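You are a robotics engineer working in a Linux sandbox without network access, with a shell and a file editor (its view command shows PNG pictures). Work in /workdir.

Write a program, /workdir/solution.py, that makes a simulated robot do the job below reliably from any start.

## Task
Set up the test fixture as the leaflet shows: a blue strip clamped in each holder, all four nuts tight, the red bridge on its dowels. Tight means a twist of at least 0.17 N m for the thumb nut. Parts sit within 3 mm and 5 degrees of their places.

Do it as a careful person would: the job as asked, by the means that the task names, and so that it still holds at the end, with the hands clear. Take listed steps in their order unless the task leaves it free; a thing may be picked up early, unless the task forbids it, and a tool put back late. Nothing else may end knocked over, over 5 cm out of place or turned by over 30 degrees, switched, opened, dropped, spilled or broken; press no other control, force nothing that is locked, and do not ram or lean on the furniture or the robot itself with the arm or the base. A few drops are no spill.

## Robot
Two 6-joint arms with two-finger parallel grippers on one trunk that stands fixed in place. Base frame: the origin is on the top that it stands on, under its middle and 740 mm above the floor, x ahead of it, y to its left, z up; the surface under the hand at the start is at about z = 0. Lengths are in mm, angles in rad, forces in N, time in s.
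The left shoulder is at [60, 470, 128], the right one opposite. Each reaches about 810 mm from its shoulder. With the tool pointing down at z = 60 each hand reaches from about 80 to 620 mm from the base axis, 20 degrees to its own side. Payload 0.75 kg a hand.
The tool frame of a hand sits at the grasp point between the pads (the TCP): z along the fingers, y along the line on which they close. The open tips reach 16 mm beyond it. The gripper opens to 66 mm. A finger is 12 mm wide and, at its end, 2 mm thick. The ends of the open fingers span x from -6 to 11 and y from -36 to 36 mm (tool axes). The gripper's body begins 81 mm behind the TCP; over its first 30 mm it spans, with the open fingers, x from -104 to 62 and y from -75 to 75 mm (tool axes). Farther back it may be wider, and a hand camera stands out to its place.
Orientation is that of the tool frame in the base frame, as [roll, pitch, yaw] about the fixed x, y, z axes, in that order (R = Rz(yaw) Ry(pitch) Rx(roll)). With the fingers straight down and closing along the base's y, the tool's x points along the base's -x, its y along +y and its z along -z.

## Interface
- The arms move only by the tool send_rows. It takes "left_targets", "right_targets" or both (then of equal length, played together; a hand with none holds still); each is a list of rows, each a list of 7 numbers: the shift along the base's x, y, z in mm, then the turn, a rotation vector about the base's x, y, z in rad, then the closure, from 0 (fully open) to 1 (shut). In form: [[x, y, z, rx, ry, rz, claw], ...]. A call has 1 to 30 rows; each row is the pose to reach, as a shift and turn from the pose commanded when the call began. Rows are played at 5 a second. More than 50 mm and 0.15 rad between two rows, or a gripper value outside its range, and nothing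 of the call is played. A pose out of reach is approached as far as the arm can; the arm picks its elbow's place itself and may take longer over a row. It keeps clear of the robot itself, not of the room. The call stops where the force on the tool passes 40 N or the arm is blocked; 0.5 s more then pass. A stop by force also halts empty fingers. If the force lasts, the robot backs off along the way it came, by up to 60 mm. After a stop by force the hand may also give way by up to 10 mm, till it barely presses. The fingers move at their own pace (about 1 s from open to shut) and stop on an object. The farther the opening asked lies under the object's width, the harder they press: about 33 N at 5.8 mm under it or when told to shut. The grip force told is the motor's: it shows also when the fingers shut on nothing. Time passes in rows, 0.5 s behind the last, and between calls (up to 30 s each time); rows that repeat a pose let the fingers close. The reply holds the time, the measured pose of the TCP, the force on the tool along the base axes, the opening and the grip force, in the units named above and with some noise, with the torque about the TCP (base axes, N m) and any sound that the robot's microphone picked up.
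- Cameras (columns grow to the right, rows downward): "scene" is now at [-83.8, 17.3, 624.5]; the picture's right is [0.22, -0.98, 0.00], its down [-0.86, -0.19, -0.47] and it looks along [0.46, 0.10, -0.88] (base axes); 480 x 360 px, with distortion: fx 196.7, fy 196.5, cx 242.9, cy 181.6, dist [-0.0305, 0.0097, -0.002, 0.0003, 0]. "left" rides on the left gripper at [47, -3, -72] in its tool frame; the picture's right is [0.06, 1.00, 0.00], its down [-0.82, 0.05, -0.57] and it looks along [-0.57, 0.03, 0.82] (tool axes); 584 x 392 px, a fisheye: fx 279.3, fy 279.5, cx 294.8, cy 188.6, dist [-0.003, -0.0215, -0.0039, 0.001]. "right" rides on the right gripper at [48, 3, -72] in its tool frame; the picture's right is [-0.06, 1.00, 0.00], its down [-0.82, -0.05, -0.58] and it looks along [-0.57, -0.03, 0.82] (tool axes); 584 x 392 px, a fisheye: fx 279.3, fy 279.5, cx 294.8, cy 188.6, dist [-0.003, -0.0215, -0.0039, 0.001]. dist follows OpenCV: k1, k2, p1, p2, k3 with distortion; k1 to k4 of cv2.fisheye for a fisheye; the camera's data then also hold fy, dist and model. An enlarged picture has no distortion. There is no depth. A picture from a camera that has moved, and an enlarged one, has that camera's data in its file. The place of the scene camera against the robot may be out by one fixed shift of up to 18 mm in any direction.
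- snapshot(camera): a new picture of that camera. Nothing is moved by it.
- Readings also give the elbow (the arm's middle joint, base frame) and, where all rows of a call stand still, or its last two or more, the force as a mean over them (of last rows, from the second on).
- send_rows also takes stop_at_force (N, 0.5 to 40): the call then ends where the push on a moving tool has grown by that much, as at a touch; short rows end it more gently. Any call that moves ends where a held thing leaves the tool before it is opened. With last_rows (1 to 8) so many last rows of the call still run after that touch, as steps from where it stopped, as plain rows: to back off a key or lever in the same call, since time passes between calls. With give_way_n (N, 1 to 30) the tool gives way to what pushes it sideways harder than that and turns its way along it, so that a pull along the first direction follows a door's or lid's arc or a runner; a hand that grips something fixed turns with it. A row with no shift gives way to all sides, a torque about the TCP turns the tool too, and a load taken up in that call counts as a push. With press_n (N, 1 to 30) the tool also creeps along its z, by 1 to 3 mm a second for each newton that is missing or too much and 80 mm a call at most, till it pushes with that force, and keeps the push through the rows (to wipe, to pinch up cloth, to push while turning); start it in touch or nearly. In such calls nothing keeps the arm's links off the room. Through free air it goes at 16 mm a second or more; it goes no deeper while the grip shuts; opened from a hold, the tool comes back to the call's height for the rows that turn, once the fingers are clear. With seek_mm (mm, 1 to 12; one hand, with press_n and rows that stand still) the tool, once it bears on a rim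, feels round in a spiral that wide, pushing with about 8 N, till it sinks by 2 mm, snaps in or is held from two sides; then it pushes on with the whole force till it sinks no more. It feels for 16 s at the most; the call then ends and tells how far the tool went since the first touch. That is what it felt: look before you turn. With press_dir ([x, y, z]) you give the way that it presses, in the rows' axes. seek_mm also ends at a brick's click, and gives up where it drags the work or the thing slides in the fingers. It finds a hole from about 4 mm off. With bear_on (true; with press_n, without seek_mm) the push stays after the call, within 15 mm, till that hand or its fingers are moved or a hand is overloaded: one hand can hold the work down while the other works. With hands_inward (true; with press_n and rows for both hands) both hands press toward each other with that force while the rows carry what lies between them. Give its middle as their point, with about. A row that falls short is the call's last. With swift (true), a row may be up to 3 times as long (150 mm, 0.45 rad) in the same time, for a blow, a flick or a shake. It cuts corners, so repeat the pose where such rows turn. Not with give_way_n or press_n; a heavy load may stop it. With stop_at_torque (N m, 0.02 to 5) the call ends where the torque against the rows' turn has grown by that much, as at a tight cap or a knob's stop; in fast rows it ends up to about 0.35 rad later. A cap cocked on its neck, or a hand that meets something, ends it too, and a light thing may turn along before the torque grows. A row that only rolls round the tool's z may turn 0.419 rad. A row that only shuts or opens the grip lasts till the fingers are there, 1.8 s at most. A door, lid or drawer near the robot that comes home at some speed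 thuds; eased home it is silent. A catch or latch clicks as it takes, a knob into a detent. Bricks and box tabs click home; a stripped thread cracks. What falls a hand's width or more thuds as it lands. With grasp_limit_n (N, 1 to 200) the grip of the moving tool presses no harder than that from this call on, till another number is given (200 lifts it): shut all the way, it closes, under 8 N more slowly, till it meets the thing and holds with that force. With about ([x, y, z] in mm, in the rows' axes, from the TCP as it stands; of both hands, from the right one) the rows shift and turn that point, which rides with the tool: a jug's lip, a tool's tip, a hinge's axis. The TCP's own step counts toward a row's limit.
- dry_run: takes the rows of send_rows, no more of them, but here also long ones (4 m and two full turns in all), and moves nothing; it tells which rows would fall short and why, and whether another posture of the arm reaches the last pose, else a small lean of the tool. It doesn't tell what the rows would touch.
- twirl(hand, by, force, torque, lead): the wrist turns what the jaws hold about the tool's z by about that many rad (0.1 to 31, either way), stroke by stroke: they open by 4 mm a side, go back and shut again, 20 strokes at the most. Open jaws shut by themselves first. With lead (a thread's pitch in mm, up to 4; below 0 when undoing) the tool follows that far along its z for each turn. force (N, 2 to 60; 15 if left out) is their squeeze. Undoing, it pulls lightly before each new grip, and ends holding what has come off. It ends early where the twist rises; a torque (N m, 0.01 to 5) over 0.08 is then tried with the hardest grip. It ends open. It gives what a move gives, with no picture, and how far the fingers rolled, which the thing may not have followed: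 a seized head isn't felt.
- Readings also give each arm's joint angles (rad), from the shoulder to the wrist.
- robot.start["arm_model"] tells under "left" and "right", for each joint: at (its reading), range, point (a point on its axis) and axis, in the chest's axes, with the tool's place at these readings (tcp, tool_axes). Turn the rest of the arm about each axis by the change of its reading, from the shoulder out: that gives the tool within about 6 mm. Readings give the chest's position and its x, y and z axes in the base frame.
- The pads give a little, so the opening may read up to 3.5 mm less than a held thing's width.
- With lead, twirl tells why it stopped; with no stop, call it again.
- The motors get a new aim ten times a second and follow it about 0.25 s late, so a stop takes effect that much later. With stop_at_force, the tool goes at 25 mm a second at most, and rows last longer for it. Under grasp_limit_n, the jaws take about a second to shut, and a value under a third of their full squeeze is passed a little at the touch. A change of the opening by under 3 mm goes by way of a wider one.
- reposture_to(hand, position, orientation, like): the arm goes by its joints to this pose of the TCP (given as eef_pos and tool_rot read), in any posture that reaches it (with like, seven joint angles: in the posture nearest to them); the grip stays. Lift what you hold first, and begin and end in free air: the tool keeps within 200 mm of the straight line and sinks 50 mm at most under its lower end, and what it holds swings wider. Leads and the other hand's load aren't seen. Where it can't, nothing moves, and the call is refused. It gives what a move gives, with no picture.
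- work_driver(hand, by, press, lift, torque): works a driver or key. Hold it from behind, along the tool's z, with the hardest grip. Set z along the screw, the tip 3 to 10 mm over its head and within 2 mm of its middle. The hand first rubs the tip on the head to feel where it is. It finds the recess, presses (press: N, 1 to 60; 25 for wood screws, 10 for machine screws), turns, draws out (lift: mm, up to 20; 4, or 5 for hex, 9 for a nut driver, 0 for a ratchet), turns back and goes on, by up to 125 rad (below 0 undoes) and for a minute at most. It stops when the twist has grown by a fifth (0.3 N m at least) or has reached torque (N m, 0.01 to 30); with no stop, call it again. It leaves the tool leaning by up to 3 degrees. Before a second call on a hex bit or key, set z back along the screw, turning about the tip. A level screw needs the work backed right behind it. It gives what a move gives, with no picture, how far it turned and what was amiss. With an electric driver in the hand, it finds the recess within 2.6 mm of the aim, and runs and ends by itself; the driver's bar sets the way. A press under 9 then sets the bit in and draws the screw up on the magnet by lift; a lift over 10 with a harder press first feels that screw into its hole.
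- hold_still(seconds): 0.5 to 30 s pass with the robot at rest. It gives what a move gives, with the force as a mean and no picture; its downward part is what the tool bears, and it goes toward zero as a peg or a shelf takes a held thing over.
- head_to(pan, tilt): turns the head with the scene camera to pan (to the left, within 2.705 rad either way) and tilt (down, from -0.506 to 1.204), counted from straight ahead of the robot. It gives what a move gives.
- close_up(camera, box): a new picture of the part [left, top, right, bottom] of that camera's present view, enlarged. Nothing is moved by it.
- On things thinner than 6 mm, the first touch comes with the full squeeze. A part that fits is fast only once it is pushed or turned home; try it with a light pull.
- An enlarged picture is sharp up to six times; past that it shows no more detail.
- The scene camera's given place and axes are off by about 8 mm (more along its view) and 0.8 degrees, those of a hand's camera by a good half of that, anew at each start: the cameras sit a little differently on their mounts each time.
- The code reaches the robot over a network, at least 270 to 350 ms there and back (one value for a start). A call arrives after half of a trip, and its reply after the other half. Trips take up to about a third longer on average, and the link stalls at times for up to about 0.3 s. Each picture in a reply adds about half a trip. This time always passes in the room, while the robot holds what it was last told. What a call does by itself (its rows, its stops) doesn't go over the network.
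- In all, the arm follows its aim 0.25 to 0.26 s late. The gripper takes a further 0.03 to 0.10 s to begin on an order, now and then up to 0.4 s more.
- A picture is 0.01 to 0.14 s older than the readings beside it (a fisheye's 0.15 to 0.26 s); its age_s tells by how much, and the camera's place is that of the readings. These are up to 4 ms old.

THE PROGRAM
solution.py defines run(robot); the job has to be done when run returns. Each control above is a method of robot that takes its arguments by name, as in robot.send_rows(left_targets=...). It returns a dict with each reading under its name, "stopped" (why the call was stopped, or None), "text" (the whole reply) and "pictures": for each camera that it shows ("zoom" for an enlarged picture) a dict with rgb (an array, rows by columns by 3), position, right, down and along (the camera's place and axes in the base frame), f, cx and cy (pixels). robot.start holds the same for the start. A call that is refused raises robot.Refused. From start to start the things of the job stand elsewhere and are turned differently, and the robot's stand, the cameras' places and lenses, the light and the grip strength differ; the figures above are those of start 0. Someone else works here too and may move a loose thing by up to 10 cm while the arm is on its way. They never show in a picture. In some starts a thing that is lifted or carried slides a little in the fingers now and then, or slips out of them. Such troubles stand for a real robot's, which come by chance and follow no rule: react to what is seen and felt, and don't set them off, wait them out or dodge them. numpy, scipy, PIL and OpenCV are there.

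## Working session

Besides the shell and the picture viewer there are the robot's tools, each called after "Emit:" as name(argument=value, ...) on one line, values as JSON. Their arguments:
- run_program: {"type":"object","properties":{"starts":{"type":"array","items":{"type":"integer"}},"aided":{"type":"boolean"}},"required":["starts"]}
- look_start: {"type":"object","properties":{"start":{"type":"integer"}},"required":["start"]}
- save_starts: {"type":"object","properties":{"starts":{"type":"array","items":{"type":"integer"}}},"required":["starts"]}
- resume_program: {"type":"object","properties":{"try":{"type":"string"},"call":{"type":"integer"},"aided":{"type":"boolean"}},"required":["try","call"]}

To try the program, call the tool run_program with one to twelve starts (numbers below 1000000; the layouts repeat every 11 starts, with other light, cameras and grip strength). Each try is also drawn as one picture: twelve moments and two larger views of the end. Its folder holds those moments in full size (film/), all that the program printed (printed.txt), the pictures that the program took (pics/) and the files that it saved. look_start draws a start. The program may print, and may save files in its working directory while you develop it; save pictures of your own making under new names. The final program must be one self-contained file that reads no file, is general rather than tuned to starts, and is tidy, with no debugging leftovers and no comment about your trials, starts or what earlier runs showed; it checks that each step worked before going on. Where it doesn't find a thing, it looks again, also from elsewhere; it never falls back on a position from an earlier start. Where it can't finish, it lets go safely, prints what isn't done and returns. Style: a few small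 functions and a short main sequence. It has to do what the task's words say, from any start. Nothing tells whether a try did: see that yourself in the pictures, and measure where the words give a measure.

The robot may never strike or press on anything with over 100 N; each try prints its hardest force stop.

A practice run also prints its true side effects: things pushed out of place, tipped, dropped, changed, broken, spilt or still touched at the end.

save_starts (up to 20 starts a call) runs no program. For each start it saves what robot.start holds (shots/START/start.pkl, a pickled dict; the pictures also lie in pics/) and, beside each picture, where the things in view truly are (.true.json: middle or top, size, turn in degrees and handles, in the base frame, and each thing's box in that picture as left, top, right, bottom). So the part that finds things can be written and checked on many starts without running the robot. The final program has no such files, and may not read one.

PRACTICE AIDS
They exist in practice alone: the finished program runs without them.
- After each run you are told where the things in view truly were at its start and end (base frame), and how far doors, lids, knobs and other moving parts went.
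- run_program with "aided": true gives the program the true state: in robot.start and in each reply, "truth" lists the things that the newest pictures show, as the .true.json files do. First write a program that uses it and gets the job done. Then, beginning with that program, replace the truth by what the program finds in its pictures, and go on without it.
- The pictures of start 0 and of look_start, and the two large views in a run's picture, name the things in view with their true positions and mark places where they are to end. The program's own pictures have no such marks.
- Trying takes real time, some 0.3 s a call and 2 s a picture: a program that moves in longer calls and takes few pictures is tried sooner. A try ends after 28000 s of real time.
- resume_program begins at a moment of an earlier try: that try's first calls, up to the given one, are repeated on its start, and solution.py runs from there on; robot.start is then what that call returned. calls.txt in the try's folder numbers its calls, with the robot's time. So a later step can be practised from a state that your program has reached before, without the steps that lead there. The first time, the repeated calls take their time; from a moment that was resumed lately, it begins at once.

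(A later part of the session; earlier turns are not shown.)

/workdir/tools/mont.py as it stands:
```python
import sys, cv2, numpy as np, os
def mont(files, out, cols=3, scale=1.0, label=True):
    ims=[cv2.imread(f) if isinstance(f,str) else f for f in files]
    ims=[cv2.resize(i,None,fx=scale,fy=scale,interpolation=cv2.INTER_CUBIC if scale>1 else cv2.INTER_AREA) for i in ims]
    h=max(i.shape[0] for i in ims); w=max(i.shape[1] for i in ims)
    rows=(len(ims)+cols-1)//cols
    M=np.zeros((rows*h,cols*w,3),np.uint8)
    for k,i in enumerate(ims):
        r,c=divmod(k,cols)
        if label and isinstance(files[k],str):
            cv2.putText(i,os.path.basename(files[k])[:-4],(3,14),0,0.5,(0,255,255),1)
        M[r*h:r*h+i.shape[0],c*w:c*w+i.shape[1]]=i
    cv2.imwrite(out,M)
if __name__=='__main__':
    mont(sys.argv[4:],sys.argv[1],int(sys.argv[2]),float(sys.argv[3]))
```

```bash
cd /workdir && cat src/c_job.py
```

```text
# ---------------------------------------------------------------- the bench

NUT_RUN = 6  # from the start of the thread down to the disc
SEATS = {HOLDER: [pose((0, y, z)) for y, z in PADS],
         STRIP: [pose((0, y, z + 17.2)) for y, z in PADS],
         DISC: [pose((x, y, z + 19.8)) for x, y, z in STUDS],
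         NUT: [pose((x, y, z + 28.8 + NUT_RUN)) for x, y, z in STUDS],
         BRIDGE: [upright((0, PADS[0][0], PLATE_TOP), np.pi / 2)]}


class Bench:
    """Where the base plate is, what is built on it so far, and where loose parts were last seen."""

    def __init__(self, robot):
        self.robot, self.camera, self.plate = robot, None, None
        self.arms, self.at_work = [Arm(robot, side) for side in ("right", "left")], None
        self.built, self.loose = {kind: [] for kind in SEATS}, {kind: [] for kind in SEATS}
        self.missed = []  # places at which no part could be picked up

    def fixture(self):
        return [(PLATE.solids, self.plate)] + [(kind.solids, T) for kind in SEATS for T in self.built[kind]]

    def look(self, middle, half):
        scene = View(self.robot.start["pictures"]["scene"])
        corners = scene.pixels(np.eye(4), np.c_[rectangle(-half, half, -half, half) + middle[:2], np.zeros(4)])
        corners = corners.clip(0, np.array(scene.rgb.shape[1::-1]) - 1)
        box = np.r_[corners.min(0), corners.max(0)].tolist()
        view = View(self.robot.close_up(camera="scene", box=box)["pictures"]["zoom"])
        if self.camera is not None:
            view.camera = self.camera
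        return view

    def find_plate(self):
        for middle in ((150, 0), (200, 220), (200, -220)):
            for guess in self.look(middle, 200).candidates(PLATE, (*middle, 0), 200, count=2):
                view = self.look(guess[:2, 3], 130)
                fit = max((view.fit_part(PLATE, guess @ upright((0, 0, 0), yaw), doubt((5, 5, 12), .015))
                           for yaw in (0, np.pi)), key=lambda f: f.score)
                if fit.score > .55:
                    self.plate = upright((*fit.pose[:2, 3], 0), yaw_of(fit.pose))
                    self.camera = self.plate @ inv(fit.pose) @ view.camera
                    return
        raise Trouble("the base plate is not to be seen")

    def find(self, view, kind, middle, half, tilt, known=()):
        """Poses of further loose parts of this kind that a view shows at about the height of the middle."""
        found, known = [], [*known, *self.built[kind]]
        for guess in view.candidates(kind, middle, half):
            if all(apart(guess, T) > 18 for T in found + known):
                sight = np.r_[6 * unit(apply(inv(guess), view.camera[:3, 3])), 0, 0, 0]
                fit = view.fit_part(kind, guess, doubt(2, (tilt, tilt, .04)) + np.outer(sight, sight), self.fixture())
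                if fit.score > kind.least and all(apart(fit.pose, T) > 18 for T in found + known):
                    found.append(fit.pose)
        return found

    def lookouts(self, kind):
        """Views, each with a place and a tilt to search: the usual ones first, then those of the hand cameras."""
        self.clear()
        for s in SIGNS:
            yield self.look((120, 250 * s), 210), (120, 250 * s, kind.rests_at), .01
        view = self.look(self.plate[:2, 3], 160)
        for height in (10, 40, 65):
            yield view, (*self.plate[:2, 3], height), .1
        for s in SIGNS:
            yield self.look((380, 230 * s), 210), (380, 230 * s, 0), .01
        for s in SIGNS:
            for x, y, yaw in ((130, 210, 1.5), (30, 130, 1.5), (60, 200, .3), (200, 250, 0)):
                place = upright((x, y * s, 190), -yaw * s)
                arm = self.arm_for(place)
                with suppress(Trouble):
                    arm.travel(place @ DOWN)
                view = arm.look()
                for height in (2, 18, 42, 64):
                    yield view, (x, y * s, height), .1

    def survey(self, kind, needed):
        self.loose[kind] = loose = []
        for view, middle, tilt in self.lookouts(kind):
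            loose += self.find(view, kind, middle, 250, tilt, loose)
            if sum(self.misses(T) < 2 for T in loose) >= needed:
                break
        if not loose:
            raise Trouble(f"no {kind.name} is to be seen")

    def next_pair(self, kind):
        """The farthest free seat and the nearest part, which leaves the near seats for the awkward parts."""
        seats = [self.plate @ seat for seat in SEATS[kind]]
        free = [seat for seat in seats if all(apart(seat, T) > 1 for T in self.built[kind])]
        if len(self.loose[kind]) < len(free):
            self.survey(kind, len(free))
        seat = max(free, key=lambda seat: max(apart(seat, T) for T in self.loose[kind]))
        self.loose[kind].sort(key=lambda T: (self.misses(T), apart(T, seat)))
        return self.loose[kind].pop(0), seat

    def misses(self, T):
        return sum(apart(T, missed) < 15 for missed in self.missed)

    def clear(self):
        if self.at_work:
            self.at_work.park()
        self.at_work = None

    def arm_for(self, T, other=False):
        """The arm on that side of the plate (or the other one), calibrated and with the bench to itself."""
        arm = self.arms[int(T[1, 3] > self.plate[1, 3]) ^ other]
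        if arm is not self.at_work:
            self.clear()
        self.at_work = arm
        if not arm.calibrated:
            self.calibrate(arm)
        return arm

    def calibrate(self, arm):
        seen = 0
        arm.grip(OPENING)
        for shift, yaw in (((45, 50, 175), .7), ((60, 40, 160), 2.2), ((25, 30, 150), 0)):
            arm.travel(upright(self.plate[:3, 3] + np.multiply(shift, (1, arm.sign, 1)), -yaw * arm.sign) @ DOWN)
            view = arm.look()
            arm.learn_mount(view)
            seen += arm.learn_place(view, self)
        arm.calibrated = seen >= 2
        if not arm.calibrated:
            raise Trouble(f"the {arm.side} camera does not make out the fixture")


# ---------------------------------------------------------------- the steps

def misfit(kind, T, goal):
    """How far the part's holes or ends are from those of the goal at the most: sideways, and in height."""
    ends = [(kind.span * s, 0, 0) for s in SIGNS]
    errors = apply(T, ends) - apply(goal, ends)
    return norm(errors[:, :2], axis=1).max(), abs(errors[:, 2]).max()


def facing(kind, T, yaw):
    """The same part's pose, counted with the yaw nearest to the given one."""
    turn = yaw - yaw_of(T)
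    return T @ upright((0, 0, 0), turn if kind.round else np.pi * round(turn / np.pi))


@dataclass
class Grasp:
    arm: Arm
    kind: Kind
    width: float
    held: np.ndarray    # the part's pose in the tool frame
    source: np.ndarray
    seat: np.ndarray

    def part(self):
        return self.arm.true_pose() @ self.held

    def hand(self, T, over=0):
        """The pose of the tool that holds the part so high over T."""
        return raised(T @ inv(self.held), over)

    def holds(self):
        return self.arm.opening == 0 and abs(self.arm.read("finger_gap") - self.width) < 4.5


def choose_grasp(arm, kind, part, seat, variant):
    """The least leaning grasp that the arm can take both where the part lies and at its seat, if any."""
    def reachable(T):
        heading = arm.heading(T)
        yaws = heading + arm.sign * np.roll([0, .6, 1.2, -.6], -variant) if kind.round else [heading / 2]
        turned = (facing(kind, T, yaw - hold.yaw) for yaw in yaws)
        return next((P for P in turned if arm.reaches(P @ hand)), None)

    for hold in kind.holds:
        arm.open_for(hold.width)
        for lean in (0, -.25, .2, -.4, .35, .5):
            tips = raised(upright(hold.place, hold.yaw), 4 * abs(lean))
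            hand = tips @ pose(turn=(0, lean, 0)) @ DOWN @ pose((-3, 0, -FINGERTIP))
            if (end := reachable(seat)) is not None and (start := reachable(level(part))) is not None:
                return Grasp(arm, kind, hold.width, inv(hand), start, end)
    return None


def step_down(grasp, goal, down, gain):
    """Goes down by so much and steers towards the goal. Returns the height over it."""
    dx, dy, _, _, _, yaw = gain * offset(goal, grasp.part())
    row = grasp.arm.sway(*np.clip((dx, dy), -3, 3), down, np.clip(yaw, -.1, .1))
    grasp.arm.send([row / 2, row])
    return offset(grasp.part(), goal)[2]


def bears(arm, heights):
    """Whether the hand, which has come down by way of these heights, now bears on something."""
    push = arm.read("contact_force")[2]
    return push > 18 or (push > 8 and heights[-3] - heights[-1] < 1)


def come_down(grasp, goal, within):
    """Comes onto the goal from above only, so that the big joints never have to turn back."""
    heights = [np.inf, np.inf, offset(grasp.part(), goal)[2]]
    while len(heights) < 17 and not bears(grasp.arm, heights):
        if heights[-1] < within + .4 and misfit(grasp.kind, grasp.part(), goal)[0] < within:
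            break
        heights.append(step_down(grasp, goal, np.clip(.8 * heights[-1], 0, 6), gain=.8))
    return heights[-1]


def lower(grasp, goal, steer_above):
    """Lowers the part until it bears on something, then eases off. Returns its height over the goal."""
    heights = [np.inf] * 7
    while len(heights) < 37:
        heights.append(step_down(grasp, goal, 3, gain=.6 * (heights[-1] > steer_above)))
        if bears(grasp.arm, heights) or heights[-7] - heights[-1] < 1.5 or heights[-1] < -8:
            break
    grasp.arm.send([grasp.arm.sway(0, 0, -6)])
    return heights[-1]


def slide(grasp):
    """Pushes a part that bears on a rim towards its seat and a little past it, or until it sinks in."""
    arm, start = grasp.arm, offset(grasp.seat, grasp.part())
    way, rows = unit(start[:2]), []
    while len(rows) < 10:
        rows.append(arm.sway(*3 * way, down=0 if rows else 3))
        arm.send(rows[-1:])
        left = offset(grasp.seat, grasp.part())
        if left[2] - start[2] > 1 or left[:2] @ way < -1.5:
            break
    arm.send([-sum(rows) * share for share in (.5, 1)])


def pick(bench, grasp):
    arm, kind = grasp.arm, grasp.kind
    arm.travel(grasp.hand(grasp.source, 70))
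    for over in (30, 12):
        view = arm.look()
        sightings = (T for up, tilt in ((0, .01), (-6, .1), (12, .1), (-18, .1))
                     for T in bench.find(view, kind, raised(grasp.source, up)[:3, 3], 100, tilt))
        part = next((T for T in sightings if apart(T, grasp.source) < 25), None)
        if part is None:
            raise Trouble(f"the {kind.name} is not where it was")
        grasp.source = level(facing(kind, part, yaw_of(grasp.source)))
        arm.move(grasp.hand(grasp.source, over), step=10)
    if come_down(grasp, grasp.source, .8) > 5:
        raise Trouble(f"the fingers do not get round the {kind.name}")
    arm.grip(0)
    if not grasp.holds():
        raise Trouble(f"the fingers missed the {kind.name}")


def see_held(bench, grasp):
    """Measures where the hand is and how the part sits in it."""
    arm, kind = grasp.arm, grasp.kind
    view = arm.look()
    arm.learn_place(view, bench, [(kind.solids, grasp.part())])
    firm, slid = (view.fit_part(kind, grasp.part(), cov) for cov in (doubt(2, .03), doubt(3, .12)))
    fit = slid if slid.score > firm.score + .08 else firm
    if fit.score < kind.least:
        raise Trouble(f"the {kind.name} does not sit in the hand as it was taken")
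    grasp.held = inv(arm.true_pose()) @ facing(kind, fit.pose, yaw_of(grasp.part()))


def carry(grasp, to, over):
    grasp.arm.travel(grasp.hand(to, over), height=112 + offset(grasp.hand(to), to)[2])


def place(bench, grasp):
    seat, entry = grasp.seat, grasp.kind.entry
    carry(grasp, seat, entry + 30)
    see_held(bench, grasp)
    grasp.arm.move(grasp.hand(seat, entry + 14), step=6)
    come_down(grasp, raised(seat, entry + 6), 1.5)
    see_held(bench, grasp)
    come_down(grasp, raised(seat, entry + 2), .6)
    over = lower(grasp, seat, entry - 3)
    for _ in range(3):
        if over > 1:
            slide(grasp)
            over = lower(grasp, seat, np.inf)
    if abs(over) > 3.5:
        raise Trouble(f"the {grasp.kind.name} does not go down on its seat")


def put_back(grasp):
    """Returns what is still in the hand to where it was taken from."""
    if grasp.holds():
        with suppress(Trouble):
            carry(grasp, grasp.source, 20)
    if grasp.holds():
        lower(grasp, grasp.source, 0)


def release(grasp):
    grasp.arm.open_for(grasp.width)
    grasp.arm.move(raised(grasp.arm.true_pose(), 55), step=8)


def inspect(bench, arm, kind, seat):
    """The pose of the part at a seat, or None, and whether it sits right."""
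    view = arm.look()
    arm.learn_place(view, bench, [(kind.solids, seat)])
    fit = view.fit_part(kind, seat, doubt(2, .03), bench.fixture())
    sideways, height = misfit(kind, fit.pose, seat)
    if fit.score < kind.least:
        return None, False
    return fit.pose, sideways < 2.8 and height < min(3, kind.entry - 3)


def install(bench, kind):
    part, seat = bench.next_pair(kind)
    grasps = (choose_grasp(bench.arm_for(part, other), kind, part, seat, bench.misses(part)) for other in (False, True))
    grasp = next(filter(None, grasps), None)
    bench.missed.append(part)
    if not grasp:
        raise Trouble(f"the {kind.name} is out of reach")
    try:
        pick(bench, grasp)
        bench.missed.pop()
        place(bench, grasp)
    except Trouble:
        put_back(grasp)
        if apart(grasp.part(), seat) > 20:  # else it may have fallen into its place
            raise
    finally:
        release(grasp)
    part, seated = inspect(bench, grasp.arm, kind, seat)
    if not seated:
        bench.loose[kind] += [part] if part is not None else []
        raise Trouble(f"the {kind.name} does not sit in its place")
    bench.built[kind].append(seat)


STROKE = 2.7
TWIST = .22  # N m, with a margin over what counts as tight


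def run_down(arm):
    """Turns a nut stroke by stroke, until a slow stroke with a new grip is stopped by the twist as well."""
    start, stops = arm.rolled(), 0
    arm.grip(0)
    arm.send([arm.sway(0, 0, 3)])
    for _ in range(22):
        by, step = (.8, .1) if stops else (STROKE, .39)
        stops = stops + 1 if arm.roll(0, start + by, step, stop_at_torque=TWIST) else 0
        if stops == 2:
            return
        arm.roll(34, start)
    raise Trouble("a thumb nut does not get tight")


def tighten(bench, stud):
    nut = bench.plate @ stud
    arm, tight = bench.arm_for(nut), raised(nut, -NUT_RUN)
    nut = facing(NUT, nut, STROKE / 2 - .5 * arm.sign)
    grasp = Grasp(arm, NUT, NUT.holds[0].width, inv(raised(DOWN, 6.5 + FINGERTIP)), nut, nut)
    bench.built[NUT] = [T for T in bench.built[NUT] if apart(T, nut) > 1]
    arm.open_for(grasp.width)
    arm.travel(grasp.hand(nut, 75))
    arm.reposture(grasp.hand(nut, 70))
    arm.move(grasp.hand(nut, 25), step=10)
    arm.learn_place(arm.look(), bench, [(NUT.solids, nut)])
    try:
        arm.move(grasp.hand(nut, 12), step=6)
        come_down(grasp, nut, .8)
        run_down(arm)
    finally:
        release(grasp)
    if not inspect(bench, arm, NUT, tight)[1]:
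        raise Trouble("a thumb nut is not down on its disc")
    bench.built[NUT].append(tight)


def persist(step, *arguments, tries=7):
    for _ in range(tries - 1):
        with suppress(Trouble):
            return step(*arguments)
    return step(*arguments)


def fitting(*kinds):
    return [(f"fit a {kind.name}", install, kind) for kind in kinds for _ in SEATS[kind]]


def run(robot):
    bench = Bench(robot)
    todo = (fitting(HOLDER, STRIP, DISC, NUT)
            + [("tighten a thumb nut", tighten, stud) for stud in SEATS[NUT]]
            + fitting(BRIDGE))
    try:
        persist(bench.find_plate, tries=2)
        while todo:
            _, step, what = todo[0]
            persist(step, bench, what)
            todo.pop(0)
    except Trouble as trouble:
        print(f"Stopped: {trouble}. Not done:", ", ".join(name for name, *_ in todo))
    with suppress(Trouble):
        persist(bench.clear, tries=3)
```

```bash
cd /workdir && cat src/z_dev.py build.sh; ls tools; cat tools/story.sh tools/seg.sh; ls runs | tail -20
```

```text
# ---- development wrapper
import pickle as _pk, time as _time, sys as _sys
np.set_printoptions(precision=2, suppress=True, linewidth=200)
_run, _fit, _N, _LOG, _ARMS, _T = run, View.fit, [0], [], {}, [0]
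_DEG = np.array([1, 1, 1, 57.3, 57.3, 57.3])
_ainit = Arm.__init__
def _ai(self, robot, side):
    _ainit(self, robot, side); _ARMS[side] = self
Arm.__init__ = _ai
def _tinit(self, *a):
    Exception.__init__(self, *a); print(f"TROUBLE #{_N[0]}", *a)
Trouble.__init__ = _tinit
def _dfit(self, bodies, guess, cov, cover=(), tint=None):
    f = _fit(self, bodies, guess, cov, cover, tint)
    name = next((k.name for k in (PLATE, HOLDER, STRIP, DISC, NUT, BRIDGE) if k.solids is bodies[0][0]), "fingers")
    who = _sys._getframe(2).f_code.co_name
    print(f"      fit {who} {name} score {f.score:.2f} size {f.size:.0f} d", offset(f.pose, guess) * _DEG, "at", f.pose[:3, 3])
    if not hasattr(self, "_im"):
        self._im, self._k, self._n = cv2.resize(self.rgb[..., ::-1], None, fx=1.5, fy=1.5, interpolation=cv2.INTER_CUBIC), 0, _N[0]
    P = self.outline(bodies, f.pose, [*cover, *self.fingers])[:, :3]
    for u in np.round((self.pixels(f.pose, P) + .5) * 1.5 - .5).astype(int):
        self._im[u[1], u[0]] = [(0, 0, 255), (0, 255, 0), (255, 0, 255), (255, 255, 0)][self._k % 4]
    self._k += 1
    cv2.imwrite(f"fit_{self._n:04d}.jpg", self._im, [cv2.IMWRITE_JPEG_QUALITY, 93])
    _LOG.append(dict(call="fit", n=self._n, name=name, camera=self.camera.copy(), guess=guess, cov=cov, fit=vars(f), who=who))
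    return f
View.fit = _dfit
def _state(b):
    return dict(camera=b.camera, plate=b.plate, at_work=b.at_work and b.at_work.side, missed=list(b.missed),
                built={k.name: list(v) for k, v in b.built.items()}, loose={k.name: list(v) for k, v in b.loose.items()},
                arms=[{k: getattr(a, k) for k in ("opening", "roll_axis", "given_mount", "calibrated", "errors")} | dict(cov=a.cov.copy()) for a in b.arms])
def _wrap_step(f):
    def g(bench, what):
        print(f"===== #{_N[0]} t{_T[0]:.0f} {f.__name__}", what.name if isinstance(what, Kind) else what[:3, 3])
        _LOG.append(dict(call="state", n=_N[0], state=_state(bench)))
        return f(bench, what)
    return g
install, tighten = _wrap_step(install), _wrap_step(tighten)
def _wrap_motion(f):
    def g(grasp, *a):
        n = _N[0]; r = f(grasp, *a)
        print(f"  > {f.__name__} {_N[0] - n} calls", offset(grasp.part(), a[0] if a else grasp.seat) * _DEG)
        return r
    return g
come_down, lower, slide = map(_wrap_motion, (come_down, lower, slide))
class _Spy:
    def __init__(s, r): s._r, s.start, s.Refused = r, r.start, r.Refused
    def __getattr__(s, name):
        def call(**k):
            r = getattr(s._r, name)(**k); _N[0] += 1; _T[0] = r.get("time", _T[0])
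            _LOG.append(dict(call=name, n=_N[0], args=k, reply=r))
            side = next((x for x in ("left", "right") if x + "_targets" in k or k.get("hand") == x), None)
            fr = _sys._getframe(1)
            while fr.f_code.co_name in ("command", "send"): fr = fr.f_back
            who = fr.f_code.co_name
            if name == "dry_run": print(f"  #{_N[0]} dry", r["text"][:200])
            elif side:
                a = _ARMS[side]; a.reply = r; T = a.true_pose()
                print(f"  #{_N[0]} t{r['time']:.0f} {who} {side[0]}", np.array(k.get(side + "_targets", [[0] * 3])[-1][:3]).round(1), "->", T[:3, 3].round(1), Rotation.from_matrix((T @ DOWN)[:3, :3]).as_euler("xyz", degrees=True).round(1), "F", r[side + "_contact_force"], r[side + "_wrist_torque"][2], "gap", r[side + "_finger_gap"], r["stopped"] or "", *[l for l in r["text"].split("\n") if not l.startswith(("left_", "right_", "left joints", "right joints", "chest", "head", "time", "stop"))])
            else: print(f"  #{_N[0]} {name} {k.get('camera')}")
            return r
        return call
def run(robot):
    try:
        _run(_Spy(robot))
    except Exception:
        import traceback; traceback.print_exc(file=_sys.stdout)
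    finally:
        _pk.dump(dict(start=robot.start, log=_LOG), open("log.pkl", "wb"))
        print("END", _N[0], "calls", _time.process_time(), "s cpu")
        print(" " * 2500)
#!/bin/bash
cd /workdir
if [ "$1" = final ]; then cat src/a_vision.py src/b_arm.py src/c_job.py > solution.py; else cat src/a_vision.py src/b_arm.py src/c_job.py src/z_dev.py $1 > solution.py; fi
cat src/a_vision.py src/b_arm.py src/c_job.py > tools/sol.py
python3 -c "import solution"
ba0.py
dbg.py
dims.py
ed.py
lay.py
lib0.py
lib1.py
mock.py
mont.py
play.pkl
play.py
play2.py
seg.sh
sol.py
story.sh
strokes.py
t1.py
t2.py
t3.py
t4.py
t5.py
t6.py
t7.py
t_tint.py
vis0.py
zstat.py
#!/bin/bash
# short story of runs
for d in "$@"; do echo "--- $d"; awk '/^=====/{step=$4" "$5" "$6" "$7} /TROUBLE/{print "  ["step"]",$0} /> slide/{s[step]++} /^Stopped|^END|Traceback|Error/{print} END{for(k in s) print "  slides",k,s[k]}' $d/printed.txt | cut -c1-170; done
#!/bin/bash
# seg.sh run from to
awk -v a=$2 -v b=$3 '/^  #[0-9]+/{n=substr($1,2)+0} n>=a && n<=b' runs/$1/printed.txt | sed -e 's/  */ /g' -e 's/\[ /[/g' | cut -c1-${4:-135}
008_start6
008_start9
009_start2
009_start6
009_start9
010_start6
011_start6
012_start6
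013_start6
014_start22
014_start23
014_start24
014_start25
014_start26
014_start27
014_start28
014_start29
014_start30
014_start31
014_start32
```

```bash
cd /workdir && tools/story.sh runs/014_start25 runs/014_start26 runs/014_start32 runs/014_start31 runs/014_start30; ls runs/014_start25 | head -20; grep -n "=====" runs/014_start25/printed.txt
```

```text
--- runs/014_start25
  [install strip holder ] TROUBLE #23 stopped in row 10 (left hand): the held thing left the tool; the commanded pose is now the measured one
  [install clamp disc ] TROUBLE #382 stopped in row 2 (right hand): the force on the tool passed its limit at 49 N (the readings are from after the stop); the commanded p
  [install clamp disc ] TROUBLE #458 stopped in row 2 (right hand): the force on the tool passed its limit at 50 N (the readings are from after the stop); the commanded p
END 916 calls 120.123914425 s cpu
  slides install bridge   1
  slides install clamp disc  3
--- runs/014_start26
  [install strip  ] TROUBLE #189 the strip does not sit in its place
  [install strip  ] TROUBLE #242 stopped in row 2 (left hand): the force on the tool passed its limit at 43 N (the readings are from after the stop); the commanded pose i
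  [install strip  ] TROUBLE #245 the strip does not sit in its place
  [install strip  ] TROUBLE #291 stopped in row 2 (left hand): the force on the tool passed its limit at 44 N (the readings are from after the stop); the commanded pose i
  [install strip  ] TROUBLE #297 the strip does not sit in its place
  [install strip  ] TROUBLE #312 the strip is not where it was
  [install strip  ] TROUBLE #315 the strip does not sit in its place
  [install strip  ] TROUBLE #329 the strip is not where it was
  [install strip  ] TROUBLE #332 the strip does not sit in its place
  [install strip  ] TROUBLE #363 the strip is not where it was
  [install strip  ] TROUBLE #371 the strip is not where it was
Stopped: the strip is not where it was. Not done: fit a strip, fit a clamp disc, fit a clamp disc, fit a clamp disc, fit a clamp disc, fit a thumb nut, fit a thumb nut, f
END 374 calls 115.144867177 s cpu
  slides install strip holder  1
  slides install strip   2
--- runs/014_start32
  [install strip holder ] TROUBLE #71 the hand does not get there
  [install strip holder ] TROUBLE #91 the hand does not get there
  [install strip holder ] TROUBLE #126 the strip holder is not where it was
  [install strip holder ] TROUBLE #144 the hand does not get there
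  [install strip holder ] TROUBLE #190 the hand does not get there
  [install strip holder ] TROUBLE #236 the hand does not get there
  [install strip holder ] TROUBLE #282 the hand does not get there
Stopped: the hand does not get there. Not done: fit a strip holder, fit a strip, fit a strip, fit a clamp disc, fit a clamp disc, fit a clamp disc, fit a clamp disc, fit 
END 286 calls 237.831849516 s cpu
--- runs/014_start31
  [install strip holder ] TROUBLE #65 the hand does not get there
  [install clamp disc ] TROUBLE #340 the hand does not get there
  [install clamp disc ] TROUBLE #386 the clamp disc does not sit in the hand as it was taken
  [install clamp disc ] TROUBLE #440 the hand does not get there
  [install clamp disc ] TROUBLE #441 stopped in row 2 (right hand): the held thing left the tool; the commanded pose is now the measured one
  [install thumb nut ] TROUBLE #517 stopped in row 9 (right hand): the held thing left the tool; the commanded pose is now the measured one
  [install thumb nut ] TROUBLE #569 the thumb nut does not go down on its seat
  [install thumb nut ] TROUBLE #641 the thumb nut does not go down on its seat
  [install thumb nut ] TROUBLE #700 the thumb nut does not go down on its seat
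  [install thumb nut ] TROUBLE #804 stopped in row 3 (left hand): the force on the tool passed its limit at 47 N (the readings are from after the stop); the commanded pos
  [install thumb nut ] TROUBLE #858 stopped in row 15 (left hand): the force on the tool passed its limit at 58 N (the readings are from after the stop); the commanded po
  [install thumb nut ] TROUBLE #902 the thumb nut does not go down on its seat
  [install thumb nut ] TROUBLE #955 the thumb nut does not go down on its seat
  [install thumb nut ] TROUBLE #1016 the thumb nut does not go down on its seat
  [install thumb nut ] TROUBLE #1076 the thumb nut does not go down on its seat
  [install thumb nut ] TROUBLE #1106 the thumb nut is not where it was
  [install thumb nut ] TROUBLE #1119 the thumb nut is not where it was
Stopped: the thumb nut is not where it was. Not done: fit a thumb nut, tighten a thumb nut, tighten a thumb nut, tighten a thumb nut, tighten a thumb nut, fit a bridge
END 1122 calls 125.039970555 s cpu
--- runs/014_start30
  [install thumb nut ] TROUBLE #390 the thumb nut is not where it was
  [install thumb nut ] TROUBLE #457 the thumb nut does not go down on its seat
  [install thumb nut ] TROUBLE #544 the thumb nut does not go down on its seat
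  [install thumb nut ] TROUBLE #593 the thumb nut does not go down on its seat
  [install thumb nut ] TROUBLE #594 stopped in row 4 (left hand): the force on the tool passed its limit at 68 N (the readings are from after the stop); the commanded pos
  [install thumb nut ] TROUBLE #602 the thumb nut does not sit in its place
  [install thumb nut ] TROUBLE #616 the fingers missed the thumb nut
  [install thumb nut ] TROUBLE #648 the thumb nut does not go down on its seat
  [install thumb nut ] TROUBLE #700 the thumb nut does not go down on its seat
  [install thumb nut ] TROUBLE #753 the thumb nut does not go down on its seat
  [install thumb nut ] TROUBLE #801 the thumb nut does not go down on its seat
Stopped: the thumb nut does not go down on its seat. Not done: fit a thumb nut, fit a thumb nut, tighten a thumb nut, tighten a thumb nut, tighten a thumb nut, tighten a 
END 821 calls 100.326069615 s cpu
  slides install strip   1
calls.txt
film
film.png
fit_0002.jpg
fit_0003.jpg
fit_0006.jpg
fit_0008.jpg
fit_0010.jpg
fit_0016.jpg
fit_0018.jpg
fit_0027.jpg
fit_0033.jpg
fit_0035.jpg
fit_0042.jpg
fit_0046.jpg
fit_0077.jpg
fit_0097.jpg
fit_0099.jpg
fit_0108.jpg
fit_0111.jpg
5:===== #2 t0 install strip holder
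50:===== #25 t54 install strip holder
127:===== #77 t141 install strip holder
202:===== #134 t220 install strip
257:===== #168 t277 install strip
310:===== #200 t329 install clamp disc
393:===== #252 t419 install clamp disc
455:===== #294 t486 install clamp disc
514:===== #333 t548 install clamp disc
597:===== #397 t648 install clamp disc
698:===== #473 t763 install clamp disc
770:===== #521 t833 install thumb nut
841:===== #568 t909 install thumb nut
893:===== #603 t965 install thumb nut
947:===== #640 t1024 install thumb nut
1009:===== #687 t1086 tighten [50.  52.  56.8]
1065:===== #738 t1210 tighten [-50.   52.   56.8]
1114:===== #782 t1320 tighten [ 50.  -58.   78.8]
1165:===== #828 t1436 tighten [-50.  -58.   78.8]
1204:===== #862 t1519 install bridge
```

```bash
cd /workdir && tools/seg.sh 014_start25 134 201 170; ls runs/014_start25/fit_0{1,2}*.jpg
```

```text
 #134 close_up left
 fit learn_place base plate score 0.63 size 3144 d [-0.09 -0.32 0.4 -0.02 -0.04 0.04] at [130.87 55.88 0.4 ]
 fit inspect strip holder score 0.69 size 1961 d [-0.62 0.73 -0.04 0.18 0.4 -0.05] at [130.26 108.93 21.96]
===== #134 t220 install strip
 #135 t223 move l [-0.4 -0.3 44.5] -> [130.3 90.4 137.3] [-0.4 1.8 -90.2] F [0.0, -1.5, -7.3] 0.01 gap 60.1 
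 #136 t227 move l [134. 304.4 83.3] -> [258.6 396.5 228.5] [0.4 -1.1 -23. ] F [0.3, -2.5, -5.7] -0.03 gap 60.1 
 #137 close_up scene
 fit find strip score 0.92 size 208 d [0.35 0.66 -0.39 -0.02 -0.04 0.96] at [233.35 282.66 19.61]
 fit find strip score 0.93 size 210 d [0.62 0.18 -0.45 -0.02 -0.03 0.93] at [212.62 237.18 19.55]
 #138 t231 grip l [0. 0. 0.] -> [258.6 396.4 230.3] [0.4 -1.2 -23. ] F [-1.4, -0.2, -4.0] 0.05 gap 33.4 
 #139 dry every row is in reach
 #140 dry every row is in reach
 #141 t234 move l [-46.8 -157.3 -100.5] -> [215.3 242.4 130.3] [0.6 -0.5 -24.4] F [-4.3, 6.5, -0.9] -0.01 gap 33.4 
 #142 t236 move l [0.4 -6.2 -27.1] -> [218.6 231.8 107.1] [-0.1 -0.7 -24.5] F [1.0, 1.2, 4.8] -0.1 gap 33.4 
 #143 close_up left
 fit find strip score 1.02 size 372 d [0.07 0.21 0.21 -0.01 -0.02 1.1 ] at [209.69 236.4 19.75]
 fit find strip score 1.00 size 511 d [-0.11 -0.07 -0.26 0.1 -0.17 0.92] at [230.51 282.11 19.29]
 #144 t239 move l [-5.7 4. -43.8] -> [212.7 236.5 63. ] [-0.4 -0.1 -24.5] F [0.3, -0.9, 5.3] -0.06 gap 33.4 
 #145 close_up left
 fit find strip score 1.02 size 393 d [-0.14 0.4 0.15 -0.03 -0.02 1.14] at [210.55 236.79 19.9 ]
 fit find strip score 0.98 size 392 d [0.76 0.36 -0.59 0.29 -0.2 1.09] at [231.45 282.76 19.16]
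 fit find strip score 0.66 size 471 d [2.38 -0.82 -0.42 0.25 -0.21 1.06] at [214.07 290.57 19.33]
 fit find strip score 0.54 size 363 d [-0.24 0.44 0.26 -0. -0.01 1.04] at [232.45 226.83 20.02]
 #146 t243 move l [0.8 -0.6 -17.7] -> [213.8 234.8 44.4] [-0. 0.5 -24.6] F [1.8, -0.1, 6.0] -0.02 gap 33.4 
 #147 t244 step_down l [-0.3 0.5 -6. ] -> [212.5 235.2 39.2] [-0.1 0.5 -24.7] F [1.5, -0.8, 4.6] -0.12 gap 33.4 
 #148 t245 step_down l [0.7 0.2 -4.7] -> [211.9 235.7 33.8] [0. 0.3 -24.1] F [1.3, 0.1, 4.4] 0.09 gap 33.4 
 #149 t247 step_down l [1.1 -0.1 -0.4] -> [211.6 235.7 33.3] [0. 0.4 -24.1] F [-1.1, 1.6, 3.3] 0.07 gap 33.4 
 #150 t248 step_down l [1.3 -0.1 -0. ] -> [213.5 236. 32.8] [0.4 -0. -24.6] F [2.5, -0.7, 2.2] 0.04 gap 33.4 
 > come_down 4 calls [0.27 0.5 -0.58 0.37 -0.18 -0.21]
 #151 t250 grip l [0. 0. 0.] -> [213.9 235.8 32.6] [0.4 -0.2 -24.5] F [2.9, -1.4, 3.4] 0.03 gap 17.8 
 #152 t252 move l [-1.3 -1.6 100.8] -> [212.6 236.2 125.9] [1.3 0.8 -24.5] F [0.6, -1.7, -6.9] 0.0 gap 17.8 
 #153 t256 move l [-77.9 -235.7 -1. ] -> [135.5 -1.7 128.9] [-0.2 -1.1 -0.3] F [-2.1, 13.7, -4.5] 0.03 gap 17.8 
 #154 t257 move l [-1.3 -0.1 -19. ] -> [132.9 -3.3 112.8] [-0.4 -0.2 0.3] F [0.0, -3.1, 3.7] -0.02 gap 17.8 
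 #155 close_up left
 fit learn_place base plate score 0.59 size 3438 d [0.01 0.48 0.68 0.68 -0.7 -0.2 ] at [130.97 56.68 0.68]
 fit <genexpr> strip score 1.00 size 344 d [-0.42 0.29 0.58 -0.19 0.46 -0.08] at [130.44 -3. 99.86]
 fit <genexpr> strip score 0.99 size 350 d [-0.45 0.28 0.65 -0.55 0.55 -0.08] at [130.41 -3.01 99.93]
 #156 t260 move l [0.5 1.1 -19.7] -> [135.3 -2.2 94.5] [0. -0.2 0.3] F [1.0, -1.3, 4.3] 0.0 gap 17.8 
 #157 t262 step_down l [-0.7 0.1 -6. ] -> [135.3 -1.8 87.2] [0.2 -0.2 0.3] F [0.0, 2.7, 2.9] 0.01 gap 17.8 
 #158 t263 step_down l [-0.6 -0.3 -1.7] -> [135.4 -2.2 86.8] [0.1 -0.2 0.2] F [0.4, -1.2, 3.8] 0.01 gap 17.8 
 > come_down 2 calls [0.92 -0.07 1.71 -0.06 0.26 0.03]
 #159 close_up left
 fit learn_place base plate score 0.58 size 3214 d [0.64 0.14 0.02 0.34 -0.35 0.08] at [131.6 56.34 0.02]
 fit <genexpr> strip score 0.99 size 343 d [-0.06 -0.12 -2.1 -0.02 0.87 0.02] at [131.56 -1.9 72.06]
 fit <genexpr> strip score 0.99 size 343 d [-0.06 -0.12 -2.11 -0.07 0.9 0.03] at [131.56 -1.9 72.06]
 #160 t266 step_down l [-0.4 0.1 -3.1] -> [135. -1.8 82.6] [-0. -0. 0.1] F [-0.4, 2.2, 3.2] 0.03 gap 17.8 
 > come_down 1 calls [0.51 0.18 -0.63 -0.23 1.31 -0.03]
 #161 t268 step_down l [-0.3 -0.1 -3. ] -> [135. -2.1 80.3] [0. -0. 0.] F [-0.3, 0.3, 3.7] 0.0 gap 17.8 
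 #162 t269 step_down l [-0.3 0.1 -3. ] -> [133.7 -2.2 77.6] [-0. 0.4 -0.1] F [0.4, -3.3, 6.5] -0.06 gap 17.8 
 #163 t270 step_down l [0. 0. -3.] -> [133.7 -2.2 77. ] [-0.1 0.4 -0.2] F [-0.1, -2.7, 9.8] -0.08 gap 17.8 
 #164 t272 step_down l [0. 0. -3.] -> [133.8 -2.5 77. ] [-0.2 0.4 -0.2] F [0.0, -2.1, 14.3] -0.06 gap 17.8 
 #165 t273 lower l [0. 0. 6.] -> [133.7 -2.4 77.1] [-0.2 0.4 -0.1] F [0.0, -0.2, 3.9] -0.01 gap 17.8 
 > lower 5 calls [-0.96 -0.48 0.93 -0.45 1.72 -0.24]
 #166 t275 grip l [0. 0. 0.] -> [133.6 -1.3 75.3] [0. 0.4 -0.1] F [0.2, -3.3, 2.8] -0.04 gap 32.8 
 #167 t277 move l [-0.3 -0.3 55. ] -> [132.9 -0.9 115.3] [1.8 0.7 0.1] F [-0.3, -2.2, -6.8] -0.02 gap 32.8 
 #168 close_up left
 fit learn_place base plate score 0.56 size 4089 d [-0.81 -0.48 -0.05 0.06 -0.08 -0.2 ] at [130.15 55.72 -0.05]
 fit inspect strip score 1.01 size 339 d [-1.19 -0.69 0.71 0.03 1.81 -0.41] at [129.86 -2.49 61.91]
===== #168 t277 install strip
 #169 t280 grip l [0. 0. 0.] -> [134. -0.6 116.6] [1.7 0.7 0.3] F [1.0, -3.8, -5.5] 0.01 gap 32.8 
 #170 dry every row is in reach
 #171 dry every row is in reach
 #172 t282 move l [-0. -0.1 21.4] -> [133.9 -0.7 136.6] [2. 0.7 -0. ] F [0.5, -2.6, -5.9] 0.01 gap 32.8 
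 #173 t286 move l [104.3 278.5 -5.6] -> [235.2 279. 144. ] [-1.9 0.4 -24.4] F [7.0, -7.5, -0.8] 0.0 gap 32.8 
 #174 t287 move l [0.9 3. -41.2] -> [236.3 282.5 108.1] [-0.6 -0.7 -24.4] F [0.0, 0.7, 4.5] 0.03 gap 32.8 
 #175 close_up left
 fit find strip score 1.02 size 367 d [0.16 0.08 -0.18 -0.02 -0.03 1.37] at [229.51 281.75 19.42]
 fit find strip score 0.54 size 328 d [0.16 0.17 -0.47 -0. -0. 1.2 ] at [251.51 271.83 19.14]
 fit find strip score 0.55 size 357 d [-0.17 -0.45 -0.3 0.01 0.01 1.42] at [206.18 292.21 19.3 ]
 fit find strip score 0.42 size 308 d [0.23 0.13 -0.48 -0. -0. 1.09] at [262.58 266.79 19.12]
 #176 t291 move l [-3.8 -1.1 -45.2] -> [232.9 280.5 63.3] [0.1 0.3 -24.3] F [0.8, 0.1, 4.2] 0.02 gap 32.8 
 #177 close_up left
 fit find strip score 1.03 size 394 d [0.12 -0.15 0.48 -0.03 0. 1.49] at [230.63 282.59 19.9 ]
 fit find strip score 0.55 size 366 d [-0.47 0.27 0.53 -0. -0. 1.4 ] at [252.04 273.02 19.95]
 fit find strip score 0.57 size 371 d [-0.21 -0.19 0.68 0. 0.01 1.52] at [208.29 292.56 20.1 ]
 fit find strip score 0.43 size 348 d [-0.43 0.3 0.53 -0. 0. 1.32] at [263.08 268.05 19.95]
 #178 t294 move l [0.8 1.2 -17.9] -> [232.4 281.2 45.4] [-0.1 -0.3 -24.2] F [0.0, -0.1, 5.4] -0.01 gap 32.8 
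 #179 t296 step_down l [0.7 0.1 -6. ] -> [232.6 281.3 39. ] [-0.1 -0.3 -24.3] F [0.3, -1.5, 5.1] -0.06 gap 32.8 
 #180 t297 step_down l [0.5 0.1 -4.5] -> [235.1 280.7 35.1] [0.1 -0.5 -23.7] F [1.0, -0.7, 5.4] 0.02 gap 32.8 
 #181 t298 step_down l [-1.3 0.6 -1.3] -> [233.9 281.7 33.6] [0.3 -0.3 -23.9] F [0.8, 0.1, 5.2] 0.0 gap 32.8 
 > come_down 3 calls [0.59 0.32 0.17 0.11 -0.36 0.17]
 #182 t300 grip l [0. 0. 0.] -> [233.3 281.9 32.6] [0.2 -0.1 -24.2] F [-1.0, 1.5, 4.0] 0.02 gap 17.8 
 #183 t303 move l [-0.9 -1.7 100.9] -> [230.4 284.1 124.8] [0.7 1.2 -24.2] F [1.2, -0.5, -6.8] -0.06 gap 17.8 
 #184 t305 move l [-98.3 -172.5 0.2] -> [137.4 110. 128.5] [0.4 -1.3 -0.2] F [-2.0, 9.5, -0.9] -0.1 gap 17.8 
 #185 t307 move l [-3. -1.6 -40.6] -> [134.2 105.1 92.7] [-0.6 -0.3 0.4] F [0.2, -1.0, 4.8] -0.06 gap 17.8 
 #186 close_up left
 fit learn_place base plate score 0.63 size 2725 d [0.16 0.75 1.74 -1.21 -0.66 0.33] at [131.12 56.96 1.74]
 fit <genexpr> strip score 0.97 size 371 d [-0.24 0.37 0.71 -0.42 0.16 0.01] at [131.4 104.37 79.1 ]
 fit <genexpr> strip score 0.97 size 371 d [-0.26 0.34 0.79 -1.26 0.24 0.01] at [131.38 104.34 79.18]
 #187 t311 move l [-0.4 3.9 -20.8] -> [133.6 107.9 71.6] [0.5 -0.2 0.3] F [1.0, -0.4, 3.7] 0.01 gap 17.8 
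 #188 t312 step_down l [0.3 -0.1 -6. ] -> [133.9 107.2 66.3] [0.3 -0.1 -0.1] F [0.3, 0.1, 4.5] -0.02 gap 17.8 
 #189 t313 step_down l [0.2 0.4 -2.6] -> [133.8 107.4 63.6] [0.5 -0.1 -0.1] F [1.0, -1.7, 4.1] -0.06 gap 17.8 
 > come_down 2 calls [-0.28 -0.28 0.56 0.04 0.03 -0.19]
 #190 close_up left
 fit learn_place base plate score 0.59 size 2031 d [1.02 0.41 0.08 -0.65 -0.8 0.3 ] at [131.98 56.61 0.08]
 fit <genexpr> strip score 0.98 size 347 d [-0.09 -0.23 0.41 -0.11 0.15 0.06] at [130.11 107.27 51.69]
 fit <genexpr> strip score 0.98 size 347 d [-0.1 -0.24 0.44 -0.31 0.19 0.06] at [130.1 107.26 51.72]
 #191 t317 step_down l [0.6 0.7 -4.4] -> [134.3 107.9 58. ] [1. 0. 0.1] F [-0.5, 0.2, 3.4] -0.02 gap 17.8 
 > come_down 1 calls [0.07 0.05 -0.54 0.5 0.32 0.11]
 #192 t318 step_down l [-0. -0. -3.] -> [134.4 107.2 56.5] [0.9 -0. 0.1] F [-0.6, -0.5, 4.7] -0.05 gap 17.8 
 #193 t320 step_down l [-0.1 0.4 -3. ] -> [134.1 108. 53.6] [0.9 -0. 0.1] F [-0.5, 0.2, 3.8] -0.07 gap 17.8 
 #194 t321 step_down l [0. -0.1 -3. ] -> [134.4 108. 50.9] [1. -0. 0.1] F [-0.5, -0.1, 3.9] -0.01 gap 17.8 
 #195 t322 step_down l [-0. -0. -3.] -> [134.4 107.9 50.3] [0.8 0. 0. ] F [-0.2, 1.4, 10.8] -0.06 gap 17.8 
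 #196 t324 step_down l [0. 0. -3.] -> [134.5 107.1 50.2] [0.7 0. 0. ] F [-0.6, 2.9, 18.6] -0.04 gap 17.8 
 #197 t325 lower l [0. 0. 6.] -> [134.5 107.2 50.3] [0.7 0. 0. ] F [-1.0, 1.2, 4.8] -0.02 gap 17.8 
 > lower 6 calls [0.25 -0.75 -1.24 0.15 0.35 0. ]
 #198 t326 grip l [0. 0. 0.] -> [134.4 108.7 48.4] [1.1 0.1 0. ] F [-0.7, 5.7, 1.1] 0.02 gap 32.9 
 #199 t329 move l [-0.4 -0.8 54.5] -> [132.7 111.2 92.7] [2.4 0.5 -0.5] F [-0.1, -2.5, -7.6] -0.04 gap 32.9 
 #200 close_up left
 fit learn_place base plate score 0.58 size 2867 d [-1.46 -0.33 0.3 -0.3 0.03 0.06] at [129.5 55.87 0.3 ]
 fit inspect strip score 1.00 size 307 d [-0.83 -0.35 0.02 0.03 0.15 -0.24] at [130.05 107.85 39.22]
===== #200 t329 install clamp disc
 #201 t332 move l [-0.2 -0.7 45. ] -> [134.1 109.6 137.6] [2.4 0.3 -0.1] F [-0.4, -2.0, -6.1] 0.02 gap 32.9 
runs/014_start25/fit_0108.jpg
runs/014_start25/fit_0111.jpg
runs/014_start25/fit_0134.jpg
runs/014_start25/fit_0137.jpg
runs/014_start25/fit_0143.jpg
runs/014_start25/fit_0145.jpg
runs/014_start25/fit_0155.jpg
runs/014_start25/fit_0159.jpg
runs/014_start25/fit_0168.jpg
runs/014_start25/fit_0175.jpg
runs/014_start25/fit_0177.jpg
runs/014_start25/fit_0186.jpg
runs/014_start25/fit_0190.jpg
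runs/014_start25/fit_0200.jpg
runs/014_start25/fit_0204.jpg
runs/014_start25/fit_0207.jpg
runs/014_start25/fit_0209.jpg
runs/014_start25/fit_0211.jpg
runs/014_start25/fit_0217.jpg
runs/014_start25/fit_0219.jpg
runs/014_start25/fit_0227.jpg
runs/014_start25/fit_0231.jpg
runs/014_start25/fit_0252.jpg
runs/014_start25/fit_0259.jpg
runs/014_start25/fit_0261.jpg
runs/014_start25/fit_0269.jpg
runs/014_start25/fit_0272.jpg
runs/014_start25/fit_0294.jpg
```

```bash
cd /workdir && ls runs/014_start25/fit_0{3,4}*.jpg | tr '\n' ' '; python3 tools/mont.py /tmp/m.jpg 2 0.7 runs/014_start25/fit_0168.jpg runs/014_start25/fit_0227.jpg runs/014_start25/fit_0252.jpg runs/014_start25/fit_0397.jpg; tools/seg.sh 014_start25 226 253 170
```

```text
runs/014_start25/fit_0301.jpg runs/014_start25/fit_0303.jpg runs/014_start25/fit_0311.jpg runs/014_start25/fit_0316.jpg runs/014_start25/fit_0333.jpg runs/014_start25/fit_0340.jpg runs/014_start25/fit_0342.jpg runs/014_start25/fit_0350.jpg runs/014_start25/fit_0354.jpg runs/014_start25/fit_0400.jpg runs/014_start25/fit_0401.jpg runs/014_start25/fit_0407.jpg runs/014_start25/fit_0409.jpg runs/014_start25/fit_0417.jpg runs/014_start25/fit_0422.jpg runs/014_start25/fit_0476.jpg runs/014_start25/fit_0477.jpg runs/014_start25/fit_0483.jpg runs/014_start25/fit_0485.jpg runs/014_start25/fit_0492.jpg runs/014_start25/fit_0496.jpg  #226 t382 move r [2.1 -5.1 -20.3] -> [180.8 107.6 107.5] [-0.1 -13.8 77.9] F [2.8, 15.8, 0.6] -0.01 gap 32.4 
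 #227 close_up right
 fit learn_place base plate score 0.61 size 3366 d [0.98 0.71 0.28 -0.66 0.36 -0.12] at [131.95 56.91 0.28]
 fit <genexpr> clamp disc score 0.79 size 291 d [0.25 0.16 -1.37 -1.43 -0.09 0.01] at [180.01 107.87 85.83]
 fit <genexpr> clamp disc score 0.79 size 294 d [0.24 0.09 -1.31 -1.69 -0.13 0.08] at [179.99 107.79 85.89]
 #228 t385 move r [0.7 -0.3 -10.8] -> [180.8 104.9 89.5] [0.1 -14.7 78.2] F [4.0, 19.4, -0.1] -0.02 gap 32.4 
 #229 t386 step_down r [-0.3 1.5 -0.2] -> [182. 105. 89.5] [0.5 -15. 78.1] F [2.6, 16.9, -1.9] 0.0 gap 32.4 
 #230 t388 step_down r [-1.1 1.3 -0.3] -> [181.1 106.7 89.2] [0.8 -15.7 77.8] F [5.1, 24.6, 0.2] 0.0 gap 32.4 
 > come_down 2 calls [0.51 0.2 0.36 0.12 0.37 -0.14]
 #231 close_up right
 fit learn_place base plate score 0.61 size 3035 d [-0.03 -0.37 0.48 -0.68 0.35 -0.07] at [130.93 55.84 0.48]
 fit <genexpr> clamp disc score 0.72 size 300 d [-0.25 0.14 0.17 0.13 -0.15 0.01] at [180.92 108.6 67.97]
 fit <genexpr> clamp disc score 0.72 size 303 d [-0.22 0.21 0.09 0.29 -0.18 0.21] at [180.94 108.67 67.89]
 #232 t390 step_down r [-0. -0.2 -3.8] -> [180.9 106.6 88.3] [0.9 -16.1 78.1] F [3.5, 20.6, 0.4] -0.04 gap 32.4 
 #233 t392 step_down r [-0. -0.3 -2.9] -> [180.8 106.1 84.5] [0.9 -16.1 77.9] F [4.0, 22.1, 0.0] 0.0 gap 32.4 
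 > come_down 2 calls [-0.06 -0.1 -0.18 0.62 0.24 0.01]
 #234 t393 step_down r [0. 0.1 -3. ] -> [180.9 106.6 84.1] [0.9 -16.4 77.9] F [4.2, 16.9, 0.3] 0.06 gap 32.4 
 #235 t395 step_down r [-0. -0.3 -3.1] -> [180.7 105.7 81.7] [0.9 -16.3 77.9] F [2.3, 12.5, -0.1] 0.02 gap 32.4 
 #236 t396 step_down r [0.1 0.3 -2.9] -> [180.9 105.7 79.9] [0.9 -16.5 77.9] F [3.8, 17.3, 0.5] 0.0 gap 32.4 
 #237 t398 step_down r [-0.1 0.2 -3. ] -> [181. 106.2 79.1] [0.9 -16.8 77.9] F [3.4, 15.8, 0.8] -0.01 gap 32.4 
 #238 t399 step_down r [-0. 0. -3.] -> [181.2 106.9 78.6] [0.9 -17. 77.9] F [3.1, 11.7, 1.1] 0.0 gap 32.4 
 #239 t401 step_down r [-0. 0. -3.] -> [181.4 106.2 76.2] [0.9 -17.1 77.9] F [2.7, 13.3, 2.5] -0.01 gap 32.4 
 #240 t402 step_down r [-0. 0. -3.] -> [181.5 106.7 76.2] [0.8 -17.2 77.9] F [1.5, 7.2, 3.1] 0.0 gap 32.4 
 #241 t403 step_down r [-0. 0. -3.] -> [181.6 106.5 73.1] [0.8 -17.4 77.9] F [2.8, 8.5, 3.3] 0.0 gap 32.4 
 #242 t405 step_down r [-0. 0. -3.] -> [181.5 106.8 72.2] [0.8 -17.5 77.9] F [2.1, 6.4, 3.3] 0.0 gap 32.4 
 #243 t406 step_down r [-0. 0. -3.] -> [181.6 106.6 70.1] [0.8 -17.6 77.9] F [1.5, 5.6, 4.0] -0.02 gap 32.4 
 #244 t408 step_down r [-0. 0. -3.] -> [181.9 107.2 69.1] [0.8 -17.8 77.9] F [0.9, 2.9, 3.9] 0.0 gap 32.4 
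 #245 t409 step_down r [-0. 0. -3.] -> [181.8 107.3 65.2] [0.8 -17.8 77.9] F [0.3, 2.7, 5.1] 0.0 gap 32.4 
 #246 t411 step_down r [-0. 0. -3.] -> [181.9 106.8 62.1] [0.8 -17.8 77.8] F [1.0, 3.3, 6.7] 0.0 gap 32.4 
 #247 t412 step_down r [-0. 0. -3.] -> [182. 107.2 61.8] [0.9 -18. 77.8] F [0.3, 3.0, 6.4] 0.0 gap 32.4 
 #248 t414 step_down r [-0. 0. -3.] -> [182.2 108.4 61.2] [0.7 -18.3 78.1] F [-0.9, -2.5, 8.2] 0.04 gap 32.3 
 #249 t415 lower r [-0. 0. 6.] -> [182. 107.3 61.3] [0.7 -18. 77.8] F [-2.5, -11.9, 1.8] 0.0 gap 32.3 
 > lower 16 calls [1.33 1.76 -1.77 2.43 -0.33 -0.13]
 #250 t416 grip r [0. 0. 0.] -> [181.9 106.5 59.4] [0.7 -17.6 77.8] F [-2.1, -7.6, 0.6] 0.03 gap 48.3 
 #251 t419 move r [0.2 -0.1 55. ] -> [180.9 104.6 93.5] [0.9 -15.4 77.9] F [-0.3, 0.2, -7.2] 0.03 gap 48.3 
 #252 close_up right
 fit learn_place base plate score 0.60 size 3106 d [-0.08 -0.53 1.02 -0.67 0.51 0.01] at [130.88 55.67 1.02]
 fit inspect clamp disc score 0.71 size 255 d [0.11 0.19 -1.62 -0.23 1.02 0.03] at [181. 108.47 40.18]
===== #252 t419 install clamp disc
 #253 t421 grip r [0. 0. 0.] -> [180.8 105.2 94.6] [0.9 -15.7 78.1] F [0.9, 2.1, -6.2] 0.02 gap 48.3 [ WARN:0@0.017] global loadsave.cpp:275 findDecoder imread_('runs/014_start25/fit_0397.jpg'): can't open/read file: check file path/integrity
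Traceback (most recent call last):
  File "/workdir/tools/mont.py", line 15, in <module>
    mont(sys.argv[4:],sys.argv[1],int(sys.argv[2]),float(sys.argv[3]))
    ~~~~^^^^^^^^^^^^^^^^^^^^^^^^^^^^^^^^^^^^^^^^^^^^^^^^^^^^^^^^^^^^^^
  File "/workdir/tools/mont.py", line 4, in mont
    ims=[cv2.resize(i,None,fx=scale,fy=scale,interpolation=cv2.INTER_CUBIC if scale>1 else cv2.INTER_AREA) for i in ims]
         ~~~~~~~~~~^^^^^^^^^^^^^^^^^^^^^^^^^^^^^^^^^^^^^^^^^^^^^^^^^^^^^^^^^^^^^^^^^^^^^^^^^^^^^^^^^^^^^^^
cv2.error: OpenCV(4.12.0) /io/opencv/modules/imgproc/src/resize.cpp:4208: error: (-215:Assertion failed) !ssize.empty() in function 'resize'
```

View /tmp/m.jpg

```text
The path /tmp/m.jpg does not exist. Please provide a valid path.
```

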